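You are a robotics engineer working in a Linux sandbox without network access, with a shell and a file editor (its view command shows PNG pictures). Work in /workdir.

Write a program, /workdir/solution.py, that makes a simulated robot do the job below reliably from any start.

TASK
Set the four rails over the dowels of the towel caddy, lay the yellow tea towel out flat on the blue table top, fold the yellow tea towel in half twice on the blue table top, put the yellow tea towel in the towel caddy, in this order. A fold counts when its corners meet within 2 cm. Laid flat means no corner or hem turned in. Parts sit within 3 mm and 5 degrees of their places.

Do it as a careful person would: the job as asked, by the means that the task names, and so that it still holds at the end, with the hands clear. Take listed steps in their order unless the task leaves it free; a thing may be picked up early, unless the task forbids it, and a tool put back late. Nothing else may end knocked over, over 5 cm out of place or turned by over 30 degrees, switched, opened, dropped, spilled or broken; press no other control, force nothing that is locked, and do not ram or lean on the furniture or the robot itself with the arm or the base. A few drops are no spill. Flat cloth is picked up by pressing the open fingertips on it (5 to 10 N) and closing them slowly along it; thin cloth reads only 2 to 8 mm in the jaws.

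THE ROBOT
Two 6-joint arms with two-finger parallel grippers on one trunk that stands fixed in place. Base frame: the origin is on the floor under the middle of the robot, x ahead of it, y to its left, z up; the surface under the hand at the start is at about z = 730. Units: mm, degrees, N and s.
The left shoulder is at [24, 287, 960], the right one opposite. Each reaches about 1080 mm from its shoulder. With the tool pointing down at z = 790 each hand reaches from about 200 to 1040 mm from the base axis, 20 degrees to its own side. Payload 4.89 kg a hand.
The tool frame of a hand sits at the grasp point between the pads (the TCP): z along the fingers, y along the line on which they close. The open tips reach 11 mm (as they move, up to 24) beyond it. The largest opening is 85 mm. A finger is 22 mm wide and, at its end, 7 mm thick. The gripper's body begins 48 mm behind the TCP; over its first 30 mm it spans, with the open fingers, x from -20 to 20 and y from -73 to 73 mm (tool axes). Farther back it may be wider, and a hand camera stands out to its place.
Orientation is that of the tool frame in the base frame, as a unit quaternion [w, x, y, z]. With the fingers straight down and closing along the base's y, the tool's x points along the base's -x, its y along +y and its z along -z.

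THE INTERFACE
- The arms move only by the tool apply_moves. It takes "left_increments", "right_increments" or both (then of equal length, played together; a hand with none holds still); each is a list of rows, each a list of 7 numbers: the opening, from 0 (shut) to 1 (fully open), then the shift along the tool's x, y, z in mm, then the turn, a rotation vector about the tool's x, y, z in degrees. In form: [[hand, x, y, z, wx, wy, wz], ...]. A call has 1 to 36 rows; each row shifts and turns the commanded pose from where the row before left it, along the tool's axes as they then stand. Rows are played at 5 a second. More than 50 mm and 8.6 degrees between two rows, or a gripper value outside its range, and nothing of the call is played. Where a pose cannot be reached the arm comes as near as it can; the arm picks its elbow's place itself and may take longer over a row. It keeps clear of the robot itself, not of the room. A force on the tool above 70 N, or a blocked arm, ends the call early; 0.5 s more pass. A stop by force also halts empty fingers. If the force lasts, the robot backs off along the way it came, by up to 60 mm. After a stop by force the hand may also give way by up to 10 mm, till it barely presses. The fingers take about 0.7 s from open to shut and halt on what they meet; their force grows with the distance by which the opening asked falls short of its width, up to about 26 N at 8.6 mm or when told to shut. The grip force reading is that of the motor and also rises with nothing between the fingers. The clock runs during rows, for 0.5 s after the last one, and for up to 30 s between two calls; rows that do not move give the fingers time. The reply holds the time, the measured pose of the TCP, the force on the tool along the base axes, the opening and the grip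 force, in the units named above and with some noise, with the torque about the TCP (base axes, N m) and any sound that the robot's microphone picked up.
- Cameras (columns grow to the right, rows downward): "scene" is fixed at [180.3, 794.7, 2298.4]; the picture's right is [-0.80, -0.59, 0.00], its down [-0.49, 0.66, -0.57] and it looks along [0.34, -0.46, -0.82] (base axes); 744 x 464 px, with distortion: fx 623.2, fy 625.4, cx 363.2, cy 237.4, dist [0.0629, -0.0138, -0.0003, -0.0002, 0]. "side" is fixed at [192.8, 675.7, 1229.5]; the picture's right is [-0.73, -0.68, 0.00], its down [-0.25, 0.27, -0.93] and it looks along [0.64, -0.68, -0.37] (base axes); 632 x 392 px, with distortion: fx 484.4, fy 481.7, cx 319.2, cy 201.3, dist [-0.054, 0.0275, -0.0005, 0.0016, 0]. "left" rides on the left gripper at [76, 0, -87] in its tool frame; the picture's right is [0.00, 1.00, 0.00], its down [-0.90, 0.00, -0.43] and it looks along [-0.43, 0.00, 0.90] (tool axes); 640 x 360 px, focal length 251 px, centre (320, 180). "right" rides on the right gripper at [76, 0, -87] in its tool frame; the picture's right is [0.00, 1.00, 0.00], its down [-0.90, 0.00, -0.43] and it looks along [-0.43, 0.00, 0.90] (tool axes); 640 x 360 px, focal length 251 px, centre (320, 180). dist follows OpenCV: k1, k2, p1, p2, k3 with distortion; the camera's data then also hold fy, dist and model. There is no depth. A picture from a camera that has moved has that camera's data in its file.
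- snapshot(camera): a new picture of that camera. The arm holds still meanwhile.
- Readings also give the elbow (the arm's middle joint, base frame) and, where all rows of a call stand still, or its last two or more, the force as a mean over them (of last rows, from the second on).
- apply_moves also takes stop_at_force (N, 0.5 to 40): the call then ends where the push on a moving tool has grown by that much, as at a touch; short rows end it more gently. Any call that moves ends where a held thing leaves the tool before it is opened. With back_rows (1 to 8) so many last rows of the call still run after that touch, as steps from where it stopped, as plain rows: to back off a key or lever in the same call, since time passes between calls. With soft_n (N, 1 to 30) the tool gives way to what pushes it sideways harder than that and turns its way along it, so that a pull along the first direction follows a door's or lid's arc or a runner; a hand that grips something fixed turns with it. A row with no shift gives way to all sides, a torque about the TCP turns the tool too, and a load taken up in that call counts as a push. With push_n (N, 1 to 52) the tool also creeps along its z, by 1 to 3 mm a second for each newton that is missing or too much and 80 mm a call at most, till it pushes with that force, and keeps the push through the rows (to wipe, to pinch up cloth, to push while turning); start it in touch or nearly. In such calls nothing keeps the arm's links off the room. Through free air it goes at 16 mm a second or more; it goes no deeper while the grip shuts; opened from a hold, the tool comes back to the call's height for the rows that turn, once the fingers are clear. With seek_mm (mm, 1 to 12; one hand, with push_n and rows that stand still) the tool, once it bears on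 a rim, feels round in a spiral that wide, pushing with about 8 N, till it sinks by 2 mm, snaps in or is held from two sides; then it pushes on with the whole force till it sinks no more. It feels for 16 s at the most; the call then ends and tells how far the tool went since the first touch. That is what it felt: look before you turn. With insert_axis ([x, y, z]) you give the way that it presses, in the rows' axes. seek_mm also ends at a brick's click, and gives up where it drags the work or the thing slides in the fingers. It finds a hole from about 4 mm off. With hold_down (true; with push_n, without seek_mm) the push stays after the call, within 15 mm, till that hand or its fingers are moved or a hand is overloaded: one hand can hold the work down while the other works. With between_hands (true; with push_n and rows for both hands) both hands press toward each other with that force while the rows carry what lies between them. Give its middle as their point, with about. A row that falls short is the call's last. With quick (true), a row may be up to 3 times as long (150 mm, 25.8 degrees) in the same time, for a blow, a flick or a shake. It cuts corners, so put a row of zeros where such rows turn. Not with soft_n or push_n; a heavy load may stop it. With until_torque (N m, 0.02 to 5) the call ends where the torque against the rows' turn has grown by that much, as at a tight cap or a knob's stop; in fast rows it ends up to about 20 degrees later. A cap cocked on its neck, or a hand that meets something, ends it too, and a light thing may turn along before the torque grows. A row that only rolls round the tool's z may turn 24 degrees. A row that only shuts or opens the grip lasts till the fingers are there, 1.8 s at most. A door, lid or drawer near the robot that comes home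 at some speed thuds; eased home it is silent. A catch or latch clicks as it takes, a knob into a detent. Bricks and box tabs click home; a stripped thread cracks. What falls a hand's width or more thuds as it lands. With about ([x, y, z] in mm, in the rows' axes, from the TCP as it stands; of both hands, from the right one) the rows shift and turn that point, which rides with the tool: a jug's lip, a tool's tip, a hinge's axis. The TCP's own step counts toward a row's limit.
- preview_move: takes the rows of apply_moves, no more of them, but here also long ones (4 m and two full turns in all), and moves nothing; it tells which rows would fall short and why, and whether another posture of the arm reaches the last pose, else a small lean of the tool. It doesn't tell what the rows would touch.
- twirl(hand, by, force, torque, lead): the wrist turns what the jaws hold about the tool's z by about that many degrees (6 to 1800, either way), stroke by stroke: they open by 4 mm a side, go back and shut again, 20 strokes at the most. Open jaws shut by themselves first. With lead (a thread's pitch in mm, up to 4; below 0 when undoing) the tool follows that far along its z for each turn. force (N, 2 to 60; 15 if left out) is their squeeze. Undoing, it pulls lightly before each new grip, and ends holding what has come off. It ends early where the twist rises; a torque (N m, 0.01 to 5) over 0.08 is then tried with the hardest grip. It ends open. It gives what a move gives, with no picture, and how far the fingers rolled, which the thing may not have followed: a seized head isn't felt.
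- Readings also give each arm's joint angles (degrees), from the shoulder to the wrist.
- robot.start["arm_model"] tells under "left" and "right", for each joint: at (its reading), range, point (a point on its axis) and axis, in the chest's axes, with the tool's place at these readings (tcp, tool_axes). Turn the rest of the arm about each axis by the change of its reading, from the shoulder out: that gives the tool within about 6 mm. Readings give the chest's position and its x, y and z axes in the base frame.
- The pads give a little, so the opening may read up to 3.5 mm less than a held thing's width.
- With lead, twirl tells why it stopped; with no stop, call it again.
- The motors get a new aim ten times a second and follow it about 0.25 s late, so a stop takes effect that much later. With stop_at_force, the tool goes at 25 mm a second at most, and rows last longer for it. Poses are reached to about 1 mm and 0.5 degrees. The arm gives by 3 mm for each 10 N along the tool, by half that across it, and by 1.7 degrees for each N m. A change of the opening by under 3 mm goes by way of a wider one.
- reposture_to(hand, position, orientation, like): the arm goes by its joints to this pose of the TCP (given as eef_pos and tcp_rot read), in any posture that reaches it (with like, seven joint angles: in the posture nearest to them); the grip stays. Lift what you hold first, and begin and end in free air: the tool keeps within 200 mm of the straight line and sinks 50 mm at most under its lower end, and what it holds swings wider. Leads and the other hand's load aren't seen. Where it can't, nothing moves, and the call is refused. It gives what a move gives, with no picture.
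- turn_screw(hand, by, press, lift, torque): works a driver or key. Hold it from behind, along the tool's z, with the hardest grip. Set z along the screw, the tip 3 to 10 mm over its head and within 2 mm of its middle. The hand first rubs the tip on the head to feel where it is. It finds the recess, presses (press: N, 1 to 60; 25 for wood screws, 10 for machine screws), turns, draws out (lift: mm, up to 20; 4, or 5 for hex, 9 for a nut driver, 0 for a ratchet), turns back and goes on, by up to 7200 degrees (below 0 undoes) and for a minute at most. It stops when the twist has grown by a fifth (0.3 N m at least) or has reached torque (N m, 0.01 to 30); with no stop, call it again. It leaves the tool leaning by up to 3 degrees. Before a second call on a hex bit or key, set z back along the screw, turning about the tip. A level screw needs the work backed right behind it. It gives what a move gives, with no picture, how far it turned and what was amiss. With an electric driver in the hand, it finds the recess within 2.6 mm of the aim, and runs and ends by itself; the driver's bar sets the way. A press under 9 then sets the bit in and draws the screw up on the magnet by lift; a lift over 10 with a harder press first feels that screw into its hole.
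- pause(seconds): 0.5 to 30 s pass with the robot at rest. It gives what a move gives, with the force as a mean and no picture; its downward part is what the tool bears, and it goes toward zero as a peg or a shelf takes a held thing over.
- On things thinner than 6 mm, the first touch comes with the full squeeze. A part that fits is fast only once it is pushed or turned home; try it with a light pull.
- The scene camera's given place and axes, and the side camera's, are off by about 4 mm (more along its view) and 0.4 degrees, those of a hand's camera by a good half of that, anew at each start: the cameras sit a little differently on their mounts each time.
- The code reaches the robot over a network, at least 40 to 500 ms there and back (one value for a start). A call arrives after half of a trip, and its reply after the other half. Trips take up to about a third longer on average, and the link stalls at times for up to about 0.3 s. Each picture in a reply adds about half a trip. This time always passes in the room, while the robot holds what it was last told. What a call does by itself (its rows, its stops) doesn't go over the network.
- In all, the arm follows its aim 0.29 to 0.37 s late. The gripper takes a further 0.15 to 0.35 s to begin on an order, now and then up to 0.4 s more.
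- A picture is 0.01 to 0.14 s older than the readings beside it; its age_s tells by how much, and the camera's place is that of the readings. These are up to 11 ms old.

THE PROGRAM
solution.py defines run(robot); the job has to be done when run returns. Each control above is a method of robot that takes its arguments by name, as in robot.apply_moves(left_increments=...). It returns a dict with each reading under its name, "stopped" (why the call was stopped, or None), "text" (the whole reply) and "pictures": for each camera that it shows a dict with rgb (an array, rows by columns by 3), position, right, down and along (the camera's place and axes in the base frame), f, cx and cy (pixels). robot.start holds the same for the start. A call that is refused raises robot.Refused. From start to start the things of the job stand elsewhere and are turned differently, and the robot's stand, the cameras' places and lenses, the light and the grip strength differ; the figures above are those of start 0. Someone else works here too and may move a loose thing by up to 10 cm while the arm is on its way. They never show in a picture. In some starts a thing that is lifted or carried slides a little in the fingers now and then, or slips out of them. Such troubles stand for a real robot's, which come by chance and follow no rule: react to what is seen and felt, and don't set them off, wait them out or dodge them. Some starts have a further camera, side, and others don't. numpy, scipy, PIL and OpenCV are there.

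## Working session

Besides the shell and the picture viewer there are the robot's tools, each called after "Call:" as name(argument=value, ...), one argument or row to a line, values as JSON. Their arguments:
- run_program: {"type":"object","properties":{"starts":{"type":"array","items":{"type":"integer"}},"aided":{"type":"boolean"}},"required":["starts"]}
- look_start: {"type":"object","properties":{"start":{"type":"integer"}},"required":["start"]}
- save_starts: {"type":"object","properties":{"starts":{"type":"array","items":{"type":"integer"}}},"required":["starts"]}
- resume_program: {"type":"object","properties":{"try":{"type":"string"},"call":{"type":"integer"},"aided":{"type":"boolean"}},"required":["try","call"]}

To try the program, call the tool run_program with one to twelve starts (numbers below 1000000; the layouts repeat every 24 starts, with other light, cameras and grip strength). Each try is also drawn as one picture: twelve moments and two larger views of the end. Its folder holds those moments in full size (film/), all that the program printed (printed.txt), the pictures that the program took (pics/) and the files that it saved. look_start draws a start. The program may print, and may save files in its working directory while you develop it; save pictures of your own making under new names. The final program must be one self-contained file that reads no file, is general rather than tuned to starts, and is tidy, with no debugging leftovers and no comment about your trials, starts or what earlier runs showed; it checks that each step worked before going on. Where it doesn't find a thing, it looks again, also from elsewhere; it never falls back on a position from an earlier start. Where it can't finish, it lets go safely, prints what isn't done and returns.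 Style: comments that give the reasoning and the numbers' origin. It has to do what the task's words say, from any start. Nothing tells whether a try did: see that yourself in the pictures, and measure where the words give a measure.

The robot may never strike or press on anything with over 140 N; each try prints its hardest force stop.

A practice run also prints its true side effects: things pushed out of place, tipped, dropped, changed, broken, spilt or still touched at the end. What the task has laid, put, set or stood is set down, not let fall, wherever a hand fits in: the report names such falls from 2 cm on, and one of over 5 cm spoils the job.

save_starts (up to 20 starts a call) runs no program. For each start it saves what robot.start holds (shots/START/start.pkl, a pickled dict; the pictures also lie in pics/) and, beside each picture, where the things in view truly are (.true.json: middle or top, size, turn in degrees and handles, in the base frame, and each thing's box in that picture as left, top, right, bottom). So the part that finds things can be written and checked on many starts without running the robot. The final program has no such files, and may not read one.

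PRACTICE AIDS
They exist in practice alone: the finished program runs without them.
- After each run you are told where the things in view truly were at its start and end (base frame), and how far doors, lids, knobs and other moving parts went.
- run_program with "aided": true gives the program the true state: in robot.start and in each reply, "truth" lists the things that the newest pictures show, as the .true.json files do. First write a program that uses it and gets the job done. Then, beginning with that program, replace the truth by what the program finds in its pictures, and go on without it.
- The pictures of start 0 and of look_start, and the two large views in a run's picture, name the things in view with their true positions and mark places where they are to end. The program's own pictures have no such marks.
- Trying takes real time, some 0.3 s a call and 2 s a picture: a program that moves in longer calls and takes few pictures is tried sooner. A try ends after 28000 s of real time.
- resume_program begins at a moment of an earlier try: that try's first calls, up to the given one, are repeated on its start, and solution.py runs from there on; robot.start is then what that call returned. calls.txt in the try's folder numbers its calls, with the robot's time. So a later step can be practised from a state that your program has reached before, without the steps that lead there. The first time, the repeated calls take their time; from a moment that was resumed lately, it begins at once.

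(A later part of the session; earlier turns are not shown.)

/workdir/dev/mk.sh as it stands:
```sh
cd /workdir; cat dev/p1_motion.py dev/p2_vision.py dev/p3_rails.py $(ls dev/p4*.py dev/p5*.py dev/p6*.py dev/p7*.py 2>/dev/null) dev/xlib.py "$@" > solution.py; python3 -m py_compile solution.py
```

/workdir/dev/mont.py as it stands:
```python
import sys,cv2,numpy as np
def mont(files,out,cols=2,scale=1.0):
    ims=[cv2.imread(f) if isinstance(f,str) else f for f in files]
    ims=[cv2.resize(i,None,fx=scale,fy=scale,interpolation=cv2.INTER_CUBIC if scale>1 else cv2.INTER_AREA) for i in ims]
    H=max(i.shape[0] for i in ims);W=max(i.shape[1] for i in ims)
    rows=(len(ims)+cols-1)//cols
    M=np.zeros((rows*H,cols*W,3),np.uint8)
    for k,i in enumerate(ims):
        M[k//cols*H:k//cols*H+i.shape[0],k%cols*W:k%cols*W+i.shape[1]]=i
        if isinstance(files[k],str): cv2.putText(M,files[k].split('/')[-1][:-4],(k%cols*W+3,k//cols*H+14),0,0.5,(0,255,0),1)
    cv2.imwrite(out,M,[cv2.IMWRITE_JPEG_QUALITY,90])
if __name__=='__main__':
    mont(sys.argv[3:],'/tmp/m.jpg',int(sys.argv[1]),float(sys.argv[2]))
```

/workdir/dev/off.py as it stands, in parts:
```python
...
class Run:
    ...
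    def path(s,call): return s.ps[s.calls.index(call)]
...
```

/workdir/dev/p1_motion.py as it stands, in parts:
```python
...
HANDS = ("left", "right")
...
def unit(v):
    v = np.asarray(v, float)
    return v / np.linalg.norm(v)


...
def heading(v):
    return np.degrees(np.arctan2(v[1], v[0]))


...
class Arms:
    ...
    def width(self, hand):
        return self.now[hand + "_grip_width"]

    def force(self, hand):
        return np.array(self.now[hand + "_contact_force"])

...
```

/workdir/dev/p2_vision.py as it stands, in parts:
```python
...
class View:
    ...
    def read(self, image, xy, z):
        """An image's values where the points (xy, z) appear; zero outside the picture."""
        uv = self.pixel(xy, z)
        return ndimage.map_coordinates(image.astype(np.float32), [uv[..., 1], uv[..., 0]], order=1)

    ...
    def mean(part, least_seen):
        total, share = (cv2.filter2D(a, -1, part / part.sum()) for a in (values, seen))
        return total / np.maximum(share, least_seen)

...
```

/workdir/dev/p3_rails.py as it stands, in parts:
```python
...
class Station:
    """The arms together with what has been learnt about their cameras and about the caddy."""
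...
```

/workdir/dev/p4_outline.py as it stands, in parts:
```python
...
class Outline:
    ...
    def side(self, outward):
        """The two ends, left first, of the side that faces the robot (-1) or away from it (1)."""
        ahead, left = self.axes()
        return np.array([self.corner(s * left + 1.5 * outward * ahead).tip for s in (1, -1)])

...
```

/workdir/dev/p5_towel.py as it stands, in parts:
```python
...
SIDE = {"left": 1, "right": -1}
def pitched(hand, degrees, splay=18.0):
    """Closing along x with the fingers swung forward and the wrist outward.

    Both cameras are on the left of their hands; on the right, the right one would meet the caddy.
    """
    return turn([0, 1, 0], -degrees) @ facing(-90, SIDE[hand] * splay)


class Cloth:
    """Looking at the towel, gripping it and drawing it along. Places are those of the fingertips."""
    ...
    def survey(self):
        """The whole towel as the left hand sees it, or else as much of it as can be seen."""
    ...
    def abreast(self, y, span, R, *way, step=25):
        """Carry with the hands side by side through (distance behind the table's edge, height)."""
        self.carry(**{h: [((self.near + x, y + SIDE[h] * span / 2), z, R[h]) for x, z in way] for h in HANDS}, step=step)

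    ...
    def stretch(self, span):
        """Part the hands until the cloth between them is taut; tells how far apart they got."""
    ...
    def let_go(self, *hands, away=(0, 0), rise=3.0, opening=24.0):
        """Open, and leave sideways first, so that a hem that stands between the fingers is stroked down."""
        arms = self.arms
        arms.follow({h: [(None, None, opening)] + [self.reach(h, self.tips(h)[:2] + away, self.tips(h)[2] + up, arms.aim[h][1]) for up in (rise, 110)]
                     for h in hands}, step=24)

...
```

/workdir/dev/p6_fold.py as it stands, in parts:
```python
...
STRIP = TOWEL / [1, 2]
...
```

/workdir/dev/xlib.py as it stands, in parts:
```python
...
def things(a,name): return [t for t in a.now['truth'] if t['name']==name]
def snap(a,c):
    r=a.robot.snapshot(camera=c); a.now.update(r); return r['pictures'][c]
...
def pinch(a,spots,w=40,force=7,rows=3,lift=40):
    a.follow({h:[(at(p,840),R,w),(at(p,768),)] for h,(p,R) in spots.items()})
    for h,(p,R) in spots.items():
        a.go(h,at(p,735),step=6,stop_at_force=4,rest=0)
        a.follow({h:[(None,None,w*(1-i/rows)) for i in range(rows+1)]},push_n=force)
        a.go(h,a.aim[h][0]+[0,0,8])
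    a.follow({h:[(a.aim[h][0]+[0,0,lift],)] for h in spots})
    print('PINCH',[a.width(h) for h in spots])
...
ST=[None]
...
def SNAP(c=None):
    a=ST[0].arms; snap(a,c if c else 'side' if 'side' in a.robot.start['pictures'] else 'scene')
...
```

```bash
cd /workdir; cat > /tmp/ff.py <<'E'
import sys,re,glob,json,numpy as np
np.set_printoptions(suppress=True,linewidth=220,precision=1)
rows=[]
for n in sys.argv[1:]:
  for d in sorted(glob.glob('runs/%s_*'%n)):
    try: L=open(d+'/notes.log').read().split('\n')
    except: continue
    for i,l in enumerate(L):
        if 'STEP first_fold' in l:
            t=[k for k in L[:i] if ' TRUE ' in k][-1]
            C=np.array(json.loads(re.search(r'(\[\[.*?\]\])',t).group(1)),float)+.5
            ps=[k for k in L[i:i+5] if 'pinch' in k]
            P={k.split()[2]:np.array(re.findall(r'\[([^\]]*)\]',k)[1].split(),float) for k in ps}
            ts=[k for k in L[i:i+8] if ' TRUE ' in k]
            if not ts or len(P)<2: continue
            S=np.array(json.loads(re.search(r'(\[\[.*?\]\])',ts[0]).group(1)),float)+.5
            top=float(ts[0].split(']]')[1].split()[1])
            out=[]
            for h,s in (('left',1),('right',-1)):
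                idx=np.argsort(-s*C[:,1])[:2]; idx=idx[np.argsort(C[idx,0])]   # near, far
                m=C[idx].mean(0)
                out+= [P[h][0]-m[0], s*(m[1]-P[h][1]), *(S[idx[1]]-S[idx[0]])]
            ang=np.degrees(np.arctan2(P['left'][0]-P['right'][0],P['left'][1]-P['right'][1]))
            rows.append(out+[top,ang]); print(d[5:],'L: pinch err %.1f inset %.1f far-near %s | R: err %.1f inset %.1f far-near %s top %d ang %.1f'%(out[0],out[1],np.array(out[2:5]),out[5],out[6],np.array(out[7:10]),top,ang))
R=np.array(rows); print(np.median(R,0)); print(R.std(0))
E
python3 /tmp/ff.py 052 055; cat dev/p4_outline.py
```

```text
052_start61 L: pinch err -1.0 inset 16.5 far-near [ 2. 11. -3.] | R: err -0.5 inset 13.0 far-near [ 2.  3. -2.] top 742 ang 0.4
052_start62 L: pinch err 0.5 inset 16.5 far-near [ 3.  2. -3.] | R: err -0.5 inset 17.0 far-near [-1. -3. -2.] top 735 ang 0.5
052_start63 L: pinch err 0.5 inset 16.5 far-near [ 0.  4. -3.] | R: err -0.5 inset 14.5 far-near [ 1. -1. -1.] top 739 ang 0.6
052_start64 L: pinch err -1.0 inset 18.0 far-near [ 1.  9. -7.] | R: err 0.5 inset 16.5 far-near [ 0.  0. -2.] top 739 ang 0.6
052_start66 L: pinch err 1.5 inset 15.5 far-near [ 2. 10. -2.] | R: err -2.0 inset 14.0 far-near [ 3.  1. -2.] top 741 ang 0.6
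052_start66 L: pinch err 0.5 inset 15.0 far-near [ 0. 13. -6.] | R: err -3.5 inset 15.5 far-near [7. 1. 0.] top 746 ang 0.1
052_start67 L: pinch err 1.0 inset 14.0 far-near [ 3. 11. -5.] | R: err 1.0 inset 14.5 far-near [-7.  8. -1.] top 752 ang 0.0
052_start68 L: pinch err -2.5 inset 15.0 far-near [-1.  8. -7.] | R: err -0.5 inset 17.0 far-near [ 0.  0. -2.] top 739 ang 0.2
052_start70 L: pinch err -1.5 inset 17.0 far-near [ 2.  2. -3.] | R: err -1.0 inset 13.0 far-near [ 4. -6. -1.] top 741 ang 0.5
052_start73 L: pinch err -2.0 inset 16.5 far-near [ 0. 11. -4.] | R: err 1.0 inset 14.5 far-near [-9.  7. -1.] top 750 ang -0.4
052_start74 L: pinch err -0.5 inset 17.0 far-near [ 2. 13. -2.] | R: err 0.5 inset 14.5 far-near [-2.  6. -2.] top 749 ang -0.2
052_start75 L: pinch err 1.5 inset 17.5 far-near [ 1.  2. -1.] | R: err -1.5 inset 13.0 far-near [ 7. -6. -6.] top 745 ang 0.1
052_start77 L: pinch err -3.5 inset 15.5 far-near [8. 3. 0.] | R: err 0.0 inset 12.5 far-near [ 2.  3. -2.] top 743 ang 0.1
055_start61 L: pinch err -1.5 inset 14.0 far-near [ 0. 13. -5.] | R: err 1.0 inset 15.0 far-near [ 8.  4. -1.] top 749 ang 0.9
055_start63 L: pinch err 2.0 inset 17.0 far-near [  2. -16.  -1.] | R: err 0.0 inset 14.0 far-near [ 38. -26.   0.] top 750 ang -0.5
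055_start65 L: pinch err 2.0 inset 16.0 far-near [ 0.  1. -2.] | R: err -2.5 inset 14.0 far-near [ 2. -4. -2.] top 741 ang 1.0
055_start66 L: pinch err 5.0 inset 11.0 far-near [ 2. -4. -7.] | R: err -1.0 inset 14.5 far-near [ 3. -9. -2.] top 741 ang 1.1
055_start67 L: pinch err -0.5 inset 14.0 far-near [-1.  1. -2.] | R: err 0.0 inset 14.5 far-near [ 5.  2. -5.] top 741 ang 0.1
055_start69 L: pinch err 1.0 inset 17.0 far-near [ 2. -3. -1.] | R: err -1.0 inset 13.0 far-near [ 5. -2.  0.] top 741 ang 0.6
055_start71 L: pinch err -1.5 inset 16.5 far-near [ 4. -5. -6.] | R: err 1.5 inset 15.5 far-near [ 1. -9. -2.] top 743 ang -0.1
055_start72 L: pinch err -1.0 inset 16.0 far-near [ 3.  5. -2.] | R: err 1.0 inset 15.0 far-near [ 0.  0. -3.] top 741 ang 1.2
055_start73 L: pinch err -0.5 inset 17.0 far-near [ 3. -7. -7.] | R: err -0.5 inset 13.0 far-near [ -1. -10.  -2.] top 742 ang 0.4
055_start76 L: pinch err 2.5 inset 20.0 far-near [ 3. -5. -2.] | R: err 1.5 inset 13.5 far-near [  1. -11.  -2.] top 740 ang 0.0
055_start78 L: pinch err -1.0 inset 17.0 far-near [ 2.  3. -1.] | R: err 0.5 inset 16.5 far-near [ 2. -5. -1.] top 741 ang 0.4
055_start79 L: pinch err -1.0 inset 16.5 far-near [ 9. 12. -3.] | R: err 0.5 inset 14.0 far-near [ 1.  5. -2.] top 749 ang 1.1
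[ -0.5  16.5   2.    3.   -3.    0.   14.5   2.    0.   -2.  741.    0.4]
[1.8 1.7 2.3 7.4 2.2 1.2 1.3 8.1 7.2 1.3 4.3 0.5]


# ---------------------------------------------------------------- seeing the towel

Corner = collections.namedtuple("Corner", "tip inward")


def largest_part(mask, weight=None):
    labels, count = ndimage.label(mask)
    sizes = ndimage.sum(mask if weight is None else weight, labels, np.arange(1, count + 1))
    return labels == 1 + np.argmax(sizes) if count else mask


def within(mask, radius):
    return ndimage.distance_transform_edt(~mask) <= radius if mask.any() else mask


class Top:
    """The free part of the blue table top, left of the caddy, as seen from above."""

    CELL = 2.0

    def __init__(self, view, middle, right):
        self.low = np.array([middle[0] - 400, right])
        plan = grid(self.low, middle + [340, 520], self.CELL)
        redness, yellowness = view.read(view.redness, plan, TABLE), view.read(view.yellowness, plan, TABLE)
        # Against the blue in this very view, the grey floor is warmer by 0.35, and by 0.2 in its glare.
        warmth, seen = redness + yellowness, view.sees(plan, TABLE)
        warmth -= np.median(np.r_[warmth[seen & (warmth < 0.2)], 0])
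        blue = largest_part(ndimage.binary_opening((warmth < 0.17) & seen, iterations=3))
        if blue.mean() < 0.15:
            raise Trouble("the blue table top is not to be seen")
        self.right = right
        # Where the towel covers the edge, the blue begins later; the edge is where most of it begins at once.
        begins = np.where(blue, plan[..., 0], np.inf).min(0)[blue.any(0)]
        together = np.abs(begins - begins[begins < begins.min() + 60, None]) < 3
        self.near = begins[together[together.sum(1).argmax()]].mean() - self.CELL / 2
        self.left = np.percentile(np.where(blue, plan[..., 1], -np.inf).max(1)[blue.any(1)], 70)
        inside = (plan[..., 0] > self.near + 3) & (plan[..., 1] < self.left - 6)
        # Only the back of the top is shared with other things, such as the leaflet.
        self.free = inside & ndimage.binary_fill_holes(within(yellowness > 0.5, 8) | blue | (plan[..., 0] < self.near + 360))
        self.free &= ~within(inside & ~self.free, 2)

    def covers(self, xy):
        return ndimage.map_coordinates(self.free, np.moveaxis((xy - self.low) / self.CELL, -1, 0), order=0)

    def towel_in(self, view, distance):
        """Which pixels show the towel, when it is about this far from the camera."""
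        pixels = grid((0, 0), view.clear.shape, 1.0)[..., ::-1]
        on_blue = self.covers(view.ground(pixels, TABLE))
        # Before the blue top, what is warm and bright and lies beside the yellow is one of the white stripes.
        # Elsewhere only the yellow itself tells the towel from paper and floor, and its lack of red from wood.
        pure = (view.yellowness > 0.58) & (view.yellowness - view.redness > 0.27)
        yellow = np.where(on_blue, view.yellowness > 0.46, pure) & (view.redness > 0.1) & (view.clear > 0)
        yellow = ndimage.binary_opening(yellow, iterations=2) | (yellow & ndimage.binary_erosion(on_blue, iterations=4))
        stripe = 14 * view.f / distance
        beside, bright = within(yellow, 1.8 * stripe), view.light + view.redness
        # In a shadow, bright means brighter than the shaded top around it.
        bare = (on_blue & ~beside) * view.clear
        bright -= np.minimum(cv2.GaussianBlur(bright * bare, (0, 0), 2 * stripe) / (cv2.GaussianBlur(bare, (0, 0), 2 * stripe) + 0.02), 0)
        white = on_blue & beside & (view.yellowness + view.redness > 0.25) & (bright > np.where(view.yellowness > 0.45, 0, 0.2))
        bridged = ~within(~within(yellow, stripe), stripe)
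        mask = (bridged | white) & (view.clear > 0)
        # Where a stripe crosses a narrow tip, the parts on either side still belong together.
        return ndimage.binary_fill_holes(mask & largest_part(within(mask, stripe), yellow))


def hanging_corners(view, mask, under, bite):
    """Where to grip the lowest corner of a towel that hangs `under` this xy, or None.

    One view gives only the ray; the point is where that ray passes the line the towel hangs on. Two corners
    may hang equally low, so further choices follow, which favour the one side and the other more and more.
    """
    rays = view.ray(np.argwhere(mask)[:, ::-1])
    ahead = under - view.position[:2]
    points = view.position + rays * (ahead @ ahead / (rays[:, :2] @ ahead))[:, None]
    points = points[np.linalg.norm(points[:, :2] - under, axis=1) < 160]
    if len(points) < 100:
        return None
    grips = []
    for bias in (0, 0.5, -0.5, 1.1, -1.1):
        tip = points[np.argmin(points[:, 2] + bias * points[:, :2] @ across(unit(ahead)))]
        near = points[np.linalg.norm(points - tip, axis=1) < 1.5 * bite]
        grips.append(tip + bite * unit(near.mean(0) - tip + UP))
    return grips


def stripe_slant(view, xy, radius):
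    """Near 1 if the stripes around xy run from near left to far right, near -1 if they run the other way."""
    plan = grid(xy - radius, xy + radius, 1.5)
    stripes = view.read(view.yellowness, plan, TABLE + 6)
    cloth = ndimage.binary_erosion(view.sees(plan, TABLE + 6) & (view.read(view.redness, plan, TABLE + 6) > 0.15), iterations=4)
    dx, dy = (ndimage.gaussian_filter(stripes, 2.0, order=o)[cloth] for o in ((1, 0), (0, 1)))
    return 2 * dx @ dy / (dx @ dx + dy @ dy + 1e-9)


def crossing(starts, points):
    """The point nearest to the rays from `starts` through `points`, and by how much they miss it."""
    flatten = [np.eye(3) - np.outer(unit(p - s), unit(p - s)) for s, p in zip(starts, points)]
    point = np.linalg.solve(sum(flatten), sum(F @ s for F, s in zip(flatten, starts)))
    return point, max(np.linalg.norm(F @ (point - s)) for F, s in zip(flatten, starts))


class Outline:
    """The lying towel as one view shows it, drawn on the plane at height z."""

    CELL = 1.5

    def __init__(self, view, top, z=TABLE + 3):
        self.plan = plan = grid((top.near - 90, top.right - 300), (top.near + 560, top.left + 200), self.CELL)
        mask = top.towel_in(view, 1.1 * (view.position[2] - z))
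        self.mask = largest_part(view.read(mask, plan, z) > 0.5)
        self.points = plan[self.mask]
        self.area = len(self.points) * self.CELL ** 2
        if self.area < 0.02 * TOWEL.prod():
            raise Trouble("the towel is not to be seen")
        self.whole = not (within(self.mask, 3) & ~view.sees(plan, z)).any()
        self.rim = plan[self.mask & ~ndimage.binary_erosion(self.mask)]

    def corner(self, outward):
        """The tip that stands out farthest this way, and the way in from it."""
        tip = self.rim[np.argmax(self.rim @ outward)]
        near = self.points[np.linalg.norm(self.points - tip, axis=1) < 55]
        return Corner(tip, unit(near.mean(0) - tip))

    def box(self):
        """Middle, heading of the longer side, and (length, width) of the smallest rectangle around it."""
        middle, size, angle = cv2.minAreaRect(self.rim.astype(np.float32))
        return np.array(middle), angle + (90 if size[1] > size[0] else 0), np.sort(size)[::-1]

    def axes(self):
        """The directions of that rectangle's sides that point most nearly ahead and to the left."""
        ahead = direction(wrap(self.box()[1], 90))
        return ahead, across(ahead)

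    def side(self, outward):
        """The two ends, left first, of the side that faces the robot (-1) or away from it (1)."""
        ahead, left = self.axes()
        return np.array([self.corner(s * left + 1.5 * outward * ahead).tip for s in (1, -1)])

    def hems(self):
        """The lengths of the far, near, left and right side, from tip to tip."""
        far, near = self.side(1), self.side(-1)
        return np.linalg.norm([far[0] - far[1], near[0] - near[1], *(far - near)], axis=1)

    def stray(self, *points):
        """How far the line through these points strays from the rim."""
        line = np.vstack([np.linspace(a, b, 60) for a, b in zip(points, points[1:])])
        return spatial.cKDTree(self.rim).query(line)[0].max()

    def slack(self):
        """How far the rectangle around the towel stands off from it; a turned-in corner or hem shows here."""
        corners = cv2.boxPoints(cv2.minAreaRect(self.rim.astype(np.float32)))
        return self.stray(*corners, corners[0])

    def bluntness(self):
        """How much the worst corner lacks of a right angle's tip, judged by the 70 mm of hem on either side."""
        ahead, left = self.axes()
        lacks = []
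        for a, b in itertools.product((ahead, -ahead), (left, -left)):
            out = self.rim @ np.array([a, b]).T
            tip = out[np.argmax(out.sum(1))]
            lacks.append((out[(out > tip - 70).all(1)].max(0) - tip).sum() / np.sqrt(2))
        return max(lacks)
```

```bash
cd /workdir; cat > /tmp/v.py <<'E'
exec(open('dev/off.py').read())
ims=[]
for s,calls in ((79,(251,274,280,302)),(66,(477,500,506,528)),(61,(245,268,274,296))):
    r=Run('runs/055_start%d'%s)
    for c in calls: ims.append(cv2.imread(r.path(c))[::-1,::-1].copy())
mont(ims,'/tmp/m.jpg',4,0.8)
E
python3 /tmp/v.py
```

```text
(no output)
```

View /tmp/m.jpg

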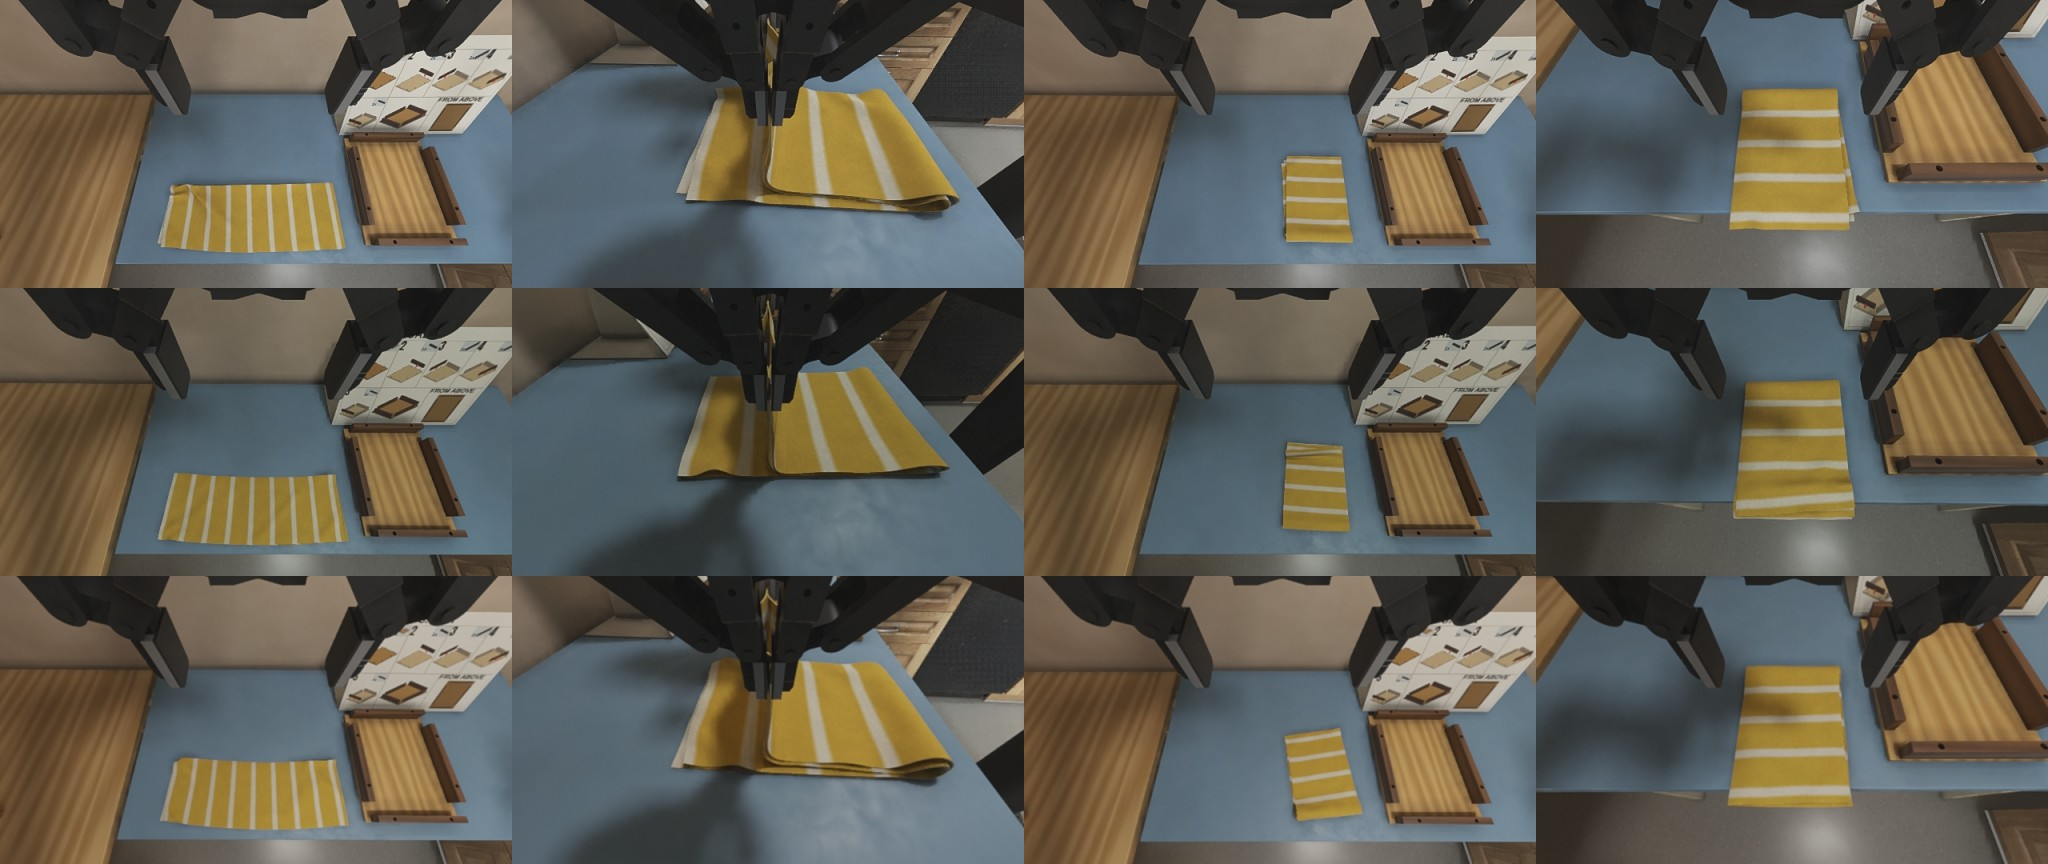

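```bash
cd /workdir; tail -n 30 dev/ex25.py dev/ex26.py dev/ex27.py; sed -n 1,140p dev/p3_rails.py; cat dev/p1_motion.py
```

```text
==> dev/ex25.py <==
def main(robot):
    st=Station(robot); a=st.arms; st.park('left'); h='right'
    def P(x,z,t,yaw=0): R=facing(yaw,t); return at((x,190),TABLE+z)-TIPS*R[:,2],R
    for t,yaw,step,f,dz in ((30,0,12,6,1),(40,0,12,6,1),(30,0,8,6,1),(30,0,12,6,3),(30,0,12,0,2),(30,0,12,0,3.5)):
        a.follow({h:[(*P(742,60,t,yaw),0),P(742,25,t,yaw)]})
        a.follow({h:[P(742,-25,t,yaw)]},step=6,stop_at_force=3); z=a.pose(h)[0][2]-P(742,0,t,yaw)[0][2]
        for x in (790,851):
            o=dict(push_n=f,insert_axis=[float(v) for v in facing(yaw,t).T@-UP]) if f else {}
            a.follow({h:[P(x,z-dz,t,yaw)]},step=step,**o)
            print(t,yaw,step,f,dz,x,'end',(a.pose(h)[0]-P(x,z,t,yaw)[0]).round(1),a.force(h))
        a.follow({h:[P(851,60,t,yaw)]})

==> dev/ex26.py <==
def main(robot):
    st=Station(robot); ST[0]=st; a=st.arms
    c=Cloth.__new__(Cloth); c.station=st; c.arms=a
    for gy in (284,310):
      middle=np.array([700.,388+gy-284]); goal=np.array([845.,gy]); angle=90
      paths={h: [(middle + np.sin(k * np.pi / 2) * (goal - middle) + arm * direction((1 - k) * angle), -k * angle) for k in np.linspace(0, 1, 7)] for h, arm in (("left", 90), ("right", -160))}
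      tilt=a.tilt_for([(h, at(xy, TABLE + TIPS), yaw) for h, path in paths.items() for xy, yaw in path], most=40); print('tilt',tilt)
      for h in HANDS: st.park(h)
      try:
        a.follow({h:[c.reach(h,xy,105,facing(yaw,tilt)) for xy,yaw in paths[h]] for h in HANDS},step=30)
        print([np.degrees(np.arccos(-a.aim[h][1][2,2])).round() for h in HANDS])
        for up in (20,40,60,90,130,200):
            xy,yaw=paths['right'][-1]
            a.follow({'right':[c.reach('right',xy,105+up,facing(yaw,tilt))]}); print('ok',up)
      except Trouble as e: print(e)
      st.park('left')

==> dev/ex27.py <==
def gap(C): return round(max(np.linalg.norm(p-q) for p in C for q in C),1)
def main(robot):
    st=Station(robot); ST[0]=st; a=st.arms
    c=Cloth.__new__(Cloth); c.station=st; c.arms=a
    C=tw(a,'left'); print('gap',gap(C))
    corner=np.array([np.sort(C[:,0])[-2],C[:,1].max()]); R={h:pitched(h,0) for h in HANDS}
    goal={'left':corner-[0,12],'right':corner-[0,165]}
    for z in (13,11,9):
        more={h:8*abs(c.reach(h,goal[h],0,R[h])[1][2,1]) for h in HANDS}
        a.follow({h:[(*c.reach(h,goal[h]-[90,0],40,R[h]),0)] for h in HANDS},rest=1)
        a.follow({h:[c.reach(h,goal[h]-[s,0],zz+more[h],R[h]) for s,zz in ((70,z),(-10,z))] for h in HANDS},step=12)
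        print(z,[(a.pose(h)[0]+24*a.pose(h)[1][:,2]).round().tolist() for h in HANDS],[a.force(h).tolist() for h in HANDS])
        a.follow({h:[c.reach(h,goal[h]+[10,0],110,R[h])] for h in HANDS})
        C=tw(a,'left'); print('gap',gap(C))


# ---------------------------------------------------------------- looking around

def slot(caddy, side):
    """A rail's place on a side of the board (0 far, 1 left, 2 near, 3 right)."""
    middle = caddy[:2] + direction(caddy[2] + 90 * side) * (BOARD[side % 2] - RAIL_THICK) / 2
    return Rail(middle, caddy[2] + (0 if side % 2 else 90), BOARD_TOP + RAIL_HEIGHT)


class Station:
    """The arms together with what has been learnt about their cameras and about the caddy."""

    # Offset from the caddy, height and heading of the views that calibrate each camera.
    LOOKS = {"left": [((0, 0), 450, 0), ((0, 0), 370, -90), ((-70, 50), 240, 0), ((0, 20), 400, 70), ((0, 150), 400, 0)],
             "right": [((0, 0), 450, 0), ((0, 0), 370, -90), ((-70, 0), 230, 0), ((0, 0), 370, 90), ((0, 0), 420, 160),
                       ((0, -150), 400, 0)]}

    def __init__(self, robot):
        self.robot = robot
        self.arms = Arms(robot)
        self.mount = {h: np.zeros(6) for h in HANDS}
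        self.table_colour = {h: None for h in HANDS}
        self.caddy = None              # x, y, yaw of the board
        self.railed = set()            # the sides that have their rail

    def view(self, hand):
        reply = self.robot.snapshot(camera=hand)
        self.arms.now.update(reply)
        view = View(reply["pictures"][hand], self.mount[hand], self.table_colour[hand], self.arms.width(hand))
        self.table_colour[hand] = view.table_colour
        return view

    def look(self, hand, xy, height, yaw=0.0, tilt=0.0):
        """A view from `height` over the table, with xy in the middle of the part that the fingers leave free."""
        # With the tool pointing down, that middle is 11.3 degrees ahead of the vertical.
        R = facing(yaw, tilt)
        p = at(xy - direction(yaw) * height * np.tan(np.radians(11.3 + tilt)), TABLE + height) - R @ CAMERA
        self.arms.go(hand, p, self.arms.lean(hand, p, R), FULL_OPENING, rest=1 + (tilt > 0))
        return self.view(hand)

    def park(self, hand):
        self.arms.rise(hand, TABLE + 200)
        self.arms.go(hand, [560, 430 if hand == "left" else -430, TABLE + 330], DOWN)

    def caddy_by_rails(self, view):
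        """The caddy's pose that explains the holes of most set rails, or None."""
        last = self.caddy
        rails = find_rails(view, BOARD_TOP + RAIL_HEIGHT, last[:2] - 280, last[:2] + 280)

        def poses(near, mm, degrees):
            """The poses close to this one that would put a set rail where one is seen."""
            for side, rail in itertools.product(self.railed, rails):
                yaw = near[2] + wrap(rail.yaw - slot(near, side).yaw, 180)
                xy = rail.middle - slot(np.array([0, 0, yaw]), side).middle
                if np.linalg.norm(xy - near[:2]) < mm and abs(yaw - near[2]) < degrees:
                    yield np.r_[xy, yaw]

        groups = [list(poses(pose, 6, 3)) for pose in poses(last, 140, 40)]
        best = max(groups, key=lambda group: len(group) - np.linalg.norm(group[0] - last) / 200, default=[])
        # One rail of several could as well be a loose one, unless it is just where it was.
        enough = best and (len(best) >= min(len(self.railed), 2) or np.linalg.norm(best[0] - last) < 3)
        return np.median(best, axis=0) if enough else None

    def caddy_in(self, view, hand):
        """The caddy's pose in this view, or None. Set rails hide the edges, so their holes stand in."""
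        bare = copy.copy(view)
        bare.clear = view.clear.copy()
        if self.railed:
            guess = self.caddy_by_rails(view)
            NOTE("byrails", guess)
            if guess is None or len(self.railed) == 4:
                return guess
            for side in self.railed:
                bare.hide_rail(*slot(guess, side))
        else:
            guess, contrast = spot_patch(view, view.warm(), BOARD, BOARD_TOP)
            if contrast < 0.4:
                return None
        pose, _, support, share = fit_board([bare], guess, self.mount[hand], searches=(4, 3) if self.railed else (14, 5, 3))
        NOTE("fit", guess.round(1), pose.round(2), support, round(share, 2))
        both_ways = self.railed or min(support[::2].sum(), support[1::2].sum()) >= 20
        return pose if both_ways and support.sum() >= 30 and share > 0.55 else None

    def find_caddy(self, hand="right"):
        """Check that the caddy is where it was; if it is not, search the table for it."""
        nearby = (((0, 0), 500), ((70, -30), 540), ((-60, 30), 480), ((110, 0), 380))
        known = [] if self.caddy is None else [(self.caddy[:2] + offset, height) for offset, height in nearby]
        for xy, height in known + [((790, -150), 520), ((790, 50), 580), ((830, -350), 580)]:
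            view = self.look(hand, np.array(xy), height)
            pose = self.caddy_in(view, hand)
            if pose is not None:
                # One picture is less exact than the calibration, so only a clear shift counts.
                if self.caddy is None or np.abs((pose - self.caddy) * [1, 1, 2.5]).max() > 1.5:
                    self.caddy = pose
                return view
        raise Trouble("the towel caddy is not to be seen")

    def calibrate(self, hand):
        """Correct a camera's mount: the bare board must come out the same from every side and height."""
        for _ in range(3):
            self.park("left")
            self.find_caddy()
            if hand == "left":
                self.park("right")
            views = [self.look(hand, self.caddy[:2] + offset, height, yaw) for offset, height, yaw in self.LOOKS[hand]]
            pose, mount, support, share = fit_board(views, self.caddy, self.mount[hand], free_mount=True)
            NOTE("CAL", hand, pose.round(2), mount.round(2), support, round(share, 2))
            if support.min() >= 50 and share >= 0.85:
                self.caddy, self.mount[hand] = pose, mount
                return
        print("The %s camera's views of the caddy disagree; its given place is used as it is." % hand)


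# ---------------------------------------------------------------- the rails

RAIL_OPENING = 28.0                    # leaves 6 mm a side and still fits between rails 16 mm apart
RAIL_CLEAR = BOARD_TOP + 2 * RAIL_HEIGHT + 8       # a carried rail's top, to pass 8 mm over the set ones


class Rails:
    """Sets the four rails with the right hand, which has both the rails and the caddy in reach."""

    def __init__(self, station):
        self.station, self.arms = station, station.arms
        self.shifts = itertools.cycle((0, -35, 35))        # a fallen rail is tried at another spot each time

    def run(self):
        station = self.station
        for _ in range(16):
            side = next(s for s in (0, 2, 1, 3) if s not in station.railed)
            try:
                rail = self.next_rail()
                if rail is not None:
                    self.set_rail(rail, side)
            except Trouble as trouble:
                print("rails:", str(trouble)[:90], N[0])
                self.free_hands()
            if len(station.railed) == 4:
                return
import collections
import contextlib
import copy
import itertools

import numpy as np
import cv2
from scipy import ndimage, optimize, spatial
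from scipy.spatial.transform import Rotation

HANDS = ("left", "right")
DOWN = np.diag([-1.0, 1.0, -1.0])      # fingers down, closing along the base's y
UP = np.array([0.0, 0.0, 1.0])
FULL_OPENING = 85.0
CAMERA = np.array([76.0, 0.0, -87.0])  # a hand camera's place in its tool frame


class Trouble(Exception):
    """A step did not work; the caller looks again and tries anew."""


class Slipped(Trouble):
    """What a hand held has left it."""


class Missed(Trouble):
    """A grip did not take, and nothing has been lifted."""


def unit(v):
    v = np.asarray(v, float)
    return v / np.linalg.norm(v)


def turn(axis, degrees):
    return Rotation.from_rotvec(unit(axis) * degrees, degrees=True).as_matrix()


def heading(v):
    return np.degrees(np.arctan2(v[1], v[0]))


def direction(degrees):
    return np.array([np.cos(np.radians(degrees)), np.sin(np.radians(degrees))])


def wrap(degrees, period=360.0):
    return (degrees + period / 2) % period - period / 2


def at(xy, z):
    return np.array([xy[0], xy[1], z], float)


def facing(yaw, tilt=0.0):
    """Tool down with its camera looking along `yaw`, then tipped that way about the closing line."""
    return turn(UP, yaw) @ turn([0, 1, 0], -tilt) @ DOWN


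class Arms:
    """Absolute moves for both hands on top of the robot's relative rows."""

    def __init__(self, robot):
        self.robot = robot
        self.now = dict(robot.start)
        self.aim = {h: self.pose(h) for h in HANDS}
        self.opening = {h: FULL_OPENING if self.width(h) > 20 else 0.0 for h in HANDS}
        self.base = {"left": np.array([60., 420, 960]), "right": np.array([60., -420, 960])}

    def pose(self, hand):
        w, x, y, z = self.now[hand + "_tcp_rot"]
        return np.array(self.now[hand + "_eef_pos"]), Rotation.from_quat([x, y, z, w]).as_matrix()

    def width(self, hand):
        return self.now[hand + "_grip_width"]

    def force(self, hand):
        return np.array(self.now[hand + "_contact_force"])

    def stretch(self, hand, p, R):
        """How far upper arm and forearm (817 mm together) must reach for this pose."""
        side = 1 if hand == "right" else -1
        wrist = np.asarray(p) - 242 * R[:, 2] - self.base[hand]
        plane = np.arctan2(wrist[1], wrist[0]) - side * np.arcsin(134 / np.hypot(*wrist[:2]))
        across = np.array([-np.sin(plane), np.cos(plane), 0])
        return np.linalg.norm(wrist - side * 134 * across - 100 * unit(np.cross(R[:, 2], across)))

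    def tilt_for(self, poses, most):
        """The least tipping about the closing line that best brings all these (hand, position, yaw) within reach."""
        return min(range(0, most + 1, 5), key=lambda tilt: max(800, *(self.stretch(h, p, facing(yaw, tilt)) for h, p, yaw in poses)))

    def lean(self, hand, p, R=DOWN, axis=None, limit=795):
        """R, tipped outward (about `axis`, if given) just as far as reaching p calls for."""
        out = np.asarray(p) - self.base[hand]
        outward = np.array([out[1], -out[0], 0.0])
        axis = outward if axis is None else axis * np.sign(axis @ outward)
        choices = [turn(axis, t) @ R for t in range(0, 88, 3)]
        reach = np.array([self.stretch(hand, p, c) for c in choices])
        return choices[int(np.argmax(reach <= max(limit, reach.min())))]

    def send(self, rows, **options):
        try:
            reply = self.robot.apply_moves(**{h + "_increments": r for h, r in rows.items()}, **options)
        except self.robot.Refused as refused:
            raise Trouble(str(refused)) from refused
        self.now.update(reply)
        return reply

    def rows(self, routes, step):
        rows = {h: [] for h in routes}
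        state = {h: (*self.aim[h], self.opening[h]) for h in routes}
        for leg in zip(*routes.values()):
            legs, count = {}, 1
            for h, goal in zip(routes, leg):
                goal = list(goal) + [None] * (3 - len(goal))
                p, R, opening = (old if new is None else new for old, new in zip(state[h], goal))
                spin = Rotation.from_matrix(state[h][1].T @ R).as_rotvec(degrees=True)
                shift = np.asarray(p, float) - state[h][0]
                legs[h] = (shift, spin, state[h][1], opening)
                count = max(count, int(np.ceil(np.linalg.norm(shift) / step)), int(np.ceil(np.linalg.norm(spin) / 8.4)))
                state[h] = (np.asarray(p, float), R, opening)
            for h, (shift, spin, R, opening) in legs.items():
                for _ in range(count):
                    rows[h].append([float(v) for v in (opening / FULL_OPENING, *(R.T @ shift / count), *(spin / count))])
                    R = R @ Rotation.from_rotvec(spin / count, degrees=True).as_matrix()
        return rows, state

    def follow(self, routes, step=48.0, rest=0, **options):
        """Play waypoints (position, orientation, opening; None keeps one) for one or both hands."""
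        rows, goal = self.rows(routes, step)
        for h in rows:
            rows[h] += [[rows[h][-1][0]] + [0.0] * 6] * rest
            self.opening[h] = goal[h][2]
        for first in range(0, len(next(iter(rows.values()))), 36):
            reply = self.send({h: r[first:first + 36] for h, r in rows.items()}, **options)
            short = "out of reach" in reply["text"]
            if reply["stopped"] or short:
                break
        why = reply["stopped"] or ""
        if "passed its limit" in why:
            self.now.update(self.robot.pause(seconds=1.0))          # the arm backs off after these readings
        for h in routes:
            astray = np.linalg.norm(self.pose(h)[0] - goal[h][0]) > 9
            self.aim[h] = self.pose(h) if astray or short or why or "push_n" in options else goal[h][:2]
            if rest:                                                # settled: take up what the long moves have missed
                self.aim[h] = self.pose(h)[0], self.aim[h][1]
            LOG(h, "%.1f" % np.degrees(Rotation.from_matrix(goal[h][1].T @ self.pose(h)[1]).magnitude()), np.round(goal[h][0], 1), reply[h + "_eef_pos"], reply[h + "_contact_force"], reply[h + "_grip_width"], reply[h + "_grip_force"], reply["time"], N[0], (reply["stopped"] or "")[:70])
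        if short:
            raise Trouble([line for line in reply["text"].split("\n") if "out of reach" in line][0])
        if "left the tool" in why:
            raise Slipped(why)
        if why and "as much as was asked" not in why:
            raise Trouble(why)
        return bool(why)

    def go(self, hand, p=None, R=None, opening=None, **options):
        return self.follow({hand: [(p, R, opening)]}, **options)

    def trim(self, hand, p, R, within=0.35):
        """The arm lands up to 3 mm off its aim; nudge it until the readings agree."""
        for _ in range(4):
            self.aim[hand] = q, Q = self.pose(hand)
            if np.linalg.norm((q - p)[:2]) < within and Rotation.from_matrix(Q.T @ R).magnitude() * 70 < within:
                return
            self.go(hand, p, R)

    def rise(self, hand, z, **options):
        p = self.aim[hand][0]
        self.go(hand, at(p, max(p[2], z)), **options)

    def get_clear(self, hand, z):
        """Open and rise after trouble, whatever else is reported on the way."""
        for _ in range(3):
            with contextlib.suppress(Trouble):
                if self.opening[hand] < 25:
                    self.go(hand, opening=self.width(hand) + 25)
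                p, R = self.aim[hand]
                if p[2] < z:
                    self.go(hand, at(p, z), self.lean(hand, at(p, z), R, limit=805))
                return

    def press(self, hand, force, rows=3, **options):
        """Push straight down with this force. Ending early is the normal outcome of a seek."""
        down = [float(v) for v in self.pose(hand)[1].T @ -UP]
        still = [[self.opening[hand] / FULL_OPENING] + [0.0] * 6] * rows
        reply = self.send({hand: still}, push_n=force, insert_axis=down, **options)
        self.aim[hand] = self.pose(hand)
        LOG(hand, "press", force, options, reply[hand + "_eef_pos"], reply[hand + "_contact_force"], reply["time"], (reply["stopped"] or "")[:80])
```

```bash
cd /workdir; cat > dev/state.py <<'E'
import sys,re
d,call=sys.argv[1],int(sys.argv[2]); m={}; cad=None
for l in open('runs/%s/notes.log'%d):
    if int(l[1:l.index(']')])>call: break
    g=re.findall(r'\[([^\]]*)\]',l)
    if ' CAL ' in l: m[l.split()[2]]=[float(v) for v in g[2].split()]; cad=[float(v) for v in g[1].split()]
    if 'byrails' in l and len(g)>1: cad=[float(v) for v in g[1].split()]
print("""def restore(robot):
    st=Station(robot); ST[0]=st; st.mount={h:np.array(v) for h,v in %r.items()}; st.caddy=np.array(%r); st.railed={0,1,2,3}
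    return st"""%(m,cad))
E
python3 dev/state.py 055_start79 234 > dev/st.py; cat dev/st.py
cat > dev/ex29.py <<'E'
def T(a,tag,cam='scene'):
    snap(a,cam); t=things(a,'yellow tea towel')
    if not t: return print(tag,'unseen')
    t=t[0]; C=np.array(t['own_corners']); i=np.argsort(-C[:,1]); L=C[sorted(i[:2])]; R=C[sorted(i[2:])[::-1]]
    print(tag,'L',L[0],L[1]-L[0],'R',R[0],R[1]-R[0],'top',t['top_z'],[a.width(h) for h in HANDS],[a.force(h)[1] for h in HANDS])
def first(cloth,flat,slack=4,taut=False,opening=52,inset=14):
    a=cloth.arms
    far, near = flat.side(1), flat.side(-1)
    middles = (far + near) / 2
    left = unit(middles[0] - middles[1])
    grip = {h: m - inset * SIDE[h] * left for h, m in zip(HANDS, middles)}
    for h in HANDS:
        cloth.pinch(h, grip[h], heading(-left), opening=opening)
    span, (x, y) = np.linalg.norm(grip["left"] - grip["right"]) - slack, middles.mean(0)
    R = {h: pitched(h, 0, splay=0) for h in HANDS}
    cloth.abreast(y, span, R, (x - cloth.near, 40), (x - cloth.near, 185))
    T(a,'lifted'); SNAP('left')
    if taut:
        s=cloth.stretch(span+25); print('stretched',span,s); span=s-taut; T(a,'taut')
    hang=STRIP[1]; end=hang+12; y=cloth.lane
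    cloth.abreast(y,span,R,(-28,hang+15),step=20); T(a,'edge'); SNAP()
    cloth.abreast(y,span,R,(-28,hang-85),step=20); T(a,'low')
    cloth.abreast(y,span,R,(0.37*hang,0.5*hang),step=20); T(a,'half'); SNAP()
    cloth.abreast(y,span,R,(end,16),step=20); T(a,'down'); SNAP()
    cloth.let_go(*HANDS, away=(30, 0), opening=20); T(a,'free')
    o=cloth.survey()
def main(robot):
    st=restore(robot); c=Cloth(st); flat=c.survey(); T(st.arms,'flat')
    first(c,flat)
E
sh dev/mk.sh dev/st.py dev/ex29.py
```

```text
def restore(robot):
    st=Station(robot); ST[0]=st; st.mount={h:np.array(v) for h,v in {'left': [0.78, 0.52, -4.39, 0.1, -0.04, 0.07], 'right': [-0.74, -0.99, -0.93, -0.28, -0.03, 0.07]}.items()}; st.caddy=np.array([786.7151914, -129.68470598, 0.03296195]); st.railed={0,1,2,3}
    return st
```

Call:
resume_program(
  try="055_start79",
  call=234,
  aided=true,
)

```text
start 79: the program ran to its end; ended at 530 s after 35 calls; force stops 0; side effects: none; picture: runs/056_start79/film.png
truly, at the start (base frame, mm): caddy rail middle [750.0, -297.0, 750.0], turned 0.0 degrees; caddy rail middle [737.0, -444.0, 750.0], turned -11.0 degrees; caddy rail middle [799.0, -368.0, 750.0], turned -1.0 degrees; caddy rail middle [776.0, -545.0, 750.0], turned 159.0 degrees; yellow tea towel middle [736.0, 253.0, 754.0], its own corners [[816.0, 306.0, 731.0], [786.0, 169.0, 734.0], [709.0, 203.0, 818.0], [745.0, 370.0, 737.0]], 21% lying open; blue table top top [860.0, 10.0, 730.0], turned -90.0 degrees; towel caddy top [785.0, -125.0, 742.0], turned -90.0 degrees; towel caddy middle [785.0, -125.0, 743.0], turned -90.0 degrees; caddy leaflet middle [1044.0, -201.0, 870.0], turned -89.0 degrees
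truly, at the end (base frame, mm): caddy rail middle [937.0, -129.0, 762.0], turned 90.0 degrees; caddy rail middle [786.0, -13.0, 762.0], turned 0.0 degrees; caddy rail middle [637.0, -128.0, 762.0], turned 90.0 degrees; caddy rail middle [786.0, -246.0, 762.0], turned 180.0 degrees; yellow tea towel middle [701.0, 286.0, 732.0], its own corners [[624.0, 37.0, 733.0], [619.0, 527.0, 735.0], [623.0, 537.0, 731.0], [627.0, 40.0, 731.0]], 50% lying open; blue table top top [860.0, 10.0, 730.0], turned -90.0 degrees; towel caddy top [787.0, -129.0, 742.0], turned -90.0 degrees; towel caddy middle [787.0, -129.0, 743.0], turned -90.0 degrees; caddy leaflet middle [1044.0, -201.0, 870.0], turned -89.0 degrees
flat L [611. 531. 734.] [353.  -4.  -3.] R [954.  42. 733.] [-354.   -1.   -2.] top 740.0 [85.1, 0.1] [np.float64(0.6), np.float64(0.9)]
lifted L [788. 527. 753.] [ 3. 10. -1.] R [799.  43. 751.] [-26.  -5.   3.] top 929.0 [2.8, 2.3] [np.float64(-0.7), np.float64(1.0)]
edge L [568. 524. 760.] [ 4. 12. -1.] R [577.  44. 761.] [-27.  -7.   2.] top 937.0 [2.8, 2.3] [np.float64(0.3), np.float64(1.6)]
low L [567. 524. 661.] [ 3. 12. -1.] R [576.  43. 660.] [-26.  -6.   2.] top 837.0 [2.8, 2.3] [np.float64(0.1), np.float64(0.0)]
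half L [581. 529. 681.] [ 3. 11.  1.] R [582.  42. 682.] [-9. -3.  1.] top 832.0 [2.8, 2.3] [np.float64(-0.6), np.float64(0.4)]
down L [619. 527. 735.] [ 5. 10. -4.] R [627.  40. 731.] [-3. -3.  2.] top 760.0 [2.8, 2.3] [np.float64(0.5), np.float64(-0.9)]
free L [619. 527. 735.] [ 4. 10. -4.] R [627.  40. 731.] [-3. -3.  2.] top 742.0 [19.6, 20.2] [np.float64(-0.2), np.float64(0.0)]
```

```bash
cd /workdir; ls runs/ | tail -3; ls runs/056_start79/pics; python3 - <<'E'
import sys,glob,cv2
sys.path.insert(0,'dev')
from mont import mont
ps=sorted(glob.glob('runs/056_start79/pics/*.png'))
print(ps)
E
```

```text
055_start78
055_start79
056_start79
274_left.json
274_left.png
278_left.json
278_left.png
280_left.json
280_left.png
281_scene.json
281_scene.png
294_scene.json
294_scene.png
295_left.json
295_left.png
297_scene.json
297_scene.png
298_scene.json
298_scene.png
300_scene.json
300_scene.png
302_scene.json
302_scene.png
303_scene.json
303_scene.png
305_scene.json
305_scene.png
306_scene.json
306_scene.png
308_scene.json
308_scene.png
310_left.json
310_left.png
['runs/056_start79/pics/274_left.png', 'runs/056_start79/pics/278_left.png', 'runs/056_start79/pics/280_left.png', 'runs/056_start79/pics/281_scene.png', 'runs/056_start79/pics/294_scene.png', 'runs/056_start79/pics/295_left.png', 'runs/056_start79/pics/297_scene.png', 'runs/056_start79/pics/298_scene.png', 'runs/056_start79/pics/300_scene.png', 'runs/056_start79/pics/302_scene.png', 'runs/056_start79/pics/303_scene.png', 'runs/056_start79/pics/305_scene.png', 'runs/056_start79/pics/306_scene.png', 'runs/056_start79/pics/308_scene.png', 'runs/056_start79/pics/310_left.png']
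```

```bash
cd /workdir; python3 - <<'E'
import sys,glob,cv2
sys.path.insert(0,'dev')
from mont import mont
d='runs/056_start79/pics/'
ims=[cv2.imread(d+'280_left.png')[::-1,::-1].copy(),cv2.imread(d+'295_left.png'),cv2.imread(d+'310_left.png')[::-1,::-1].copy()]
for n in (294,297,302):
    im=cv2.imread(d+'%d_scene.png'%n); ims.append(cv2.resize(im[110:290,200:520],(640,360),interpolation=cv2.INTER_CUBIC))
mont(ims,'/tmp/m.jpg',3,1.0)
E
```

```text
(no output)
```

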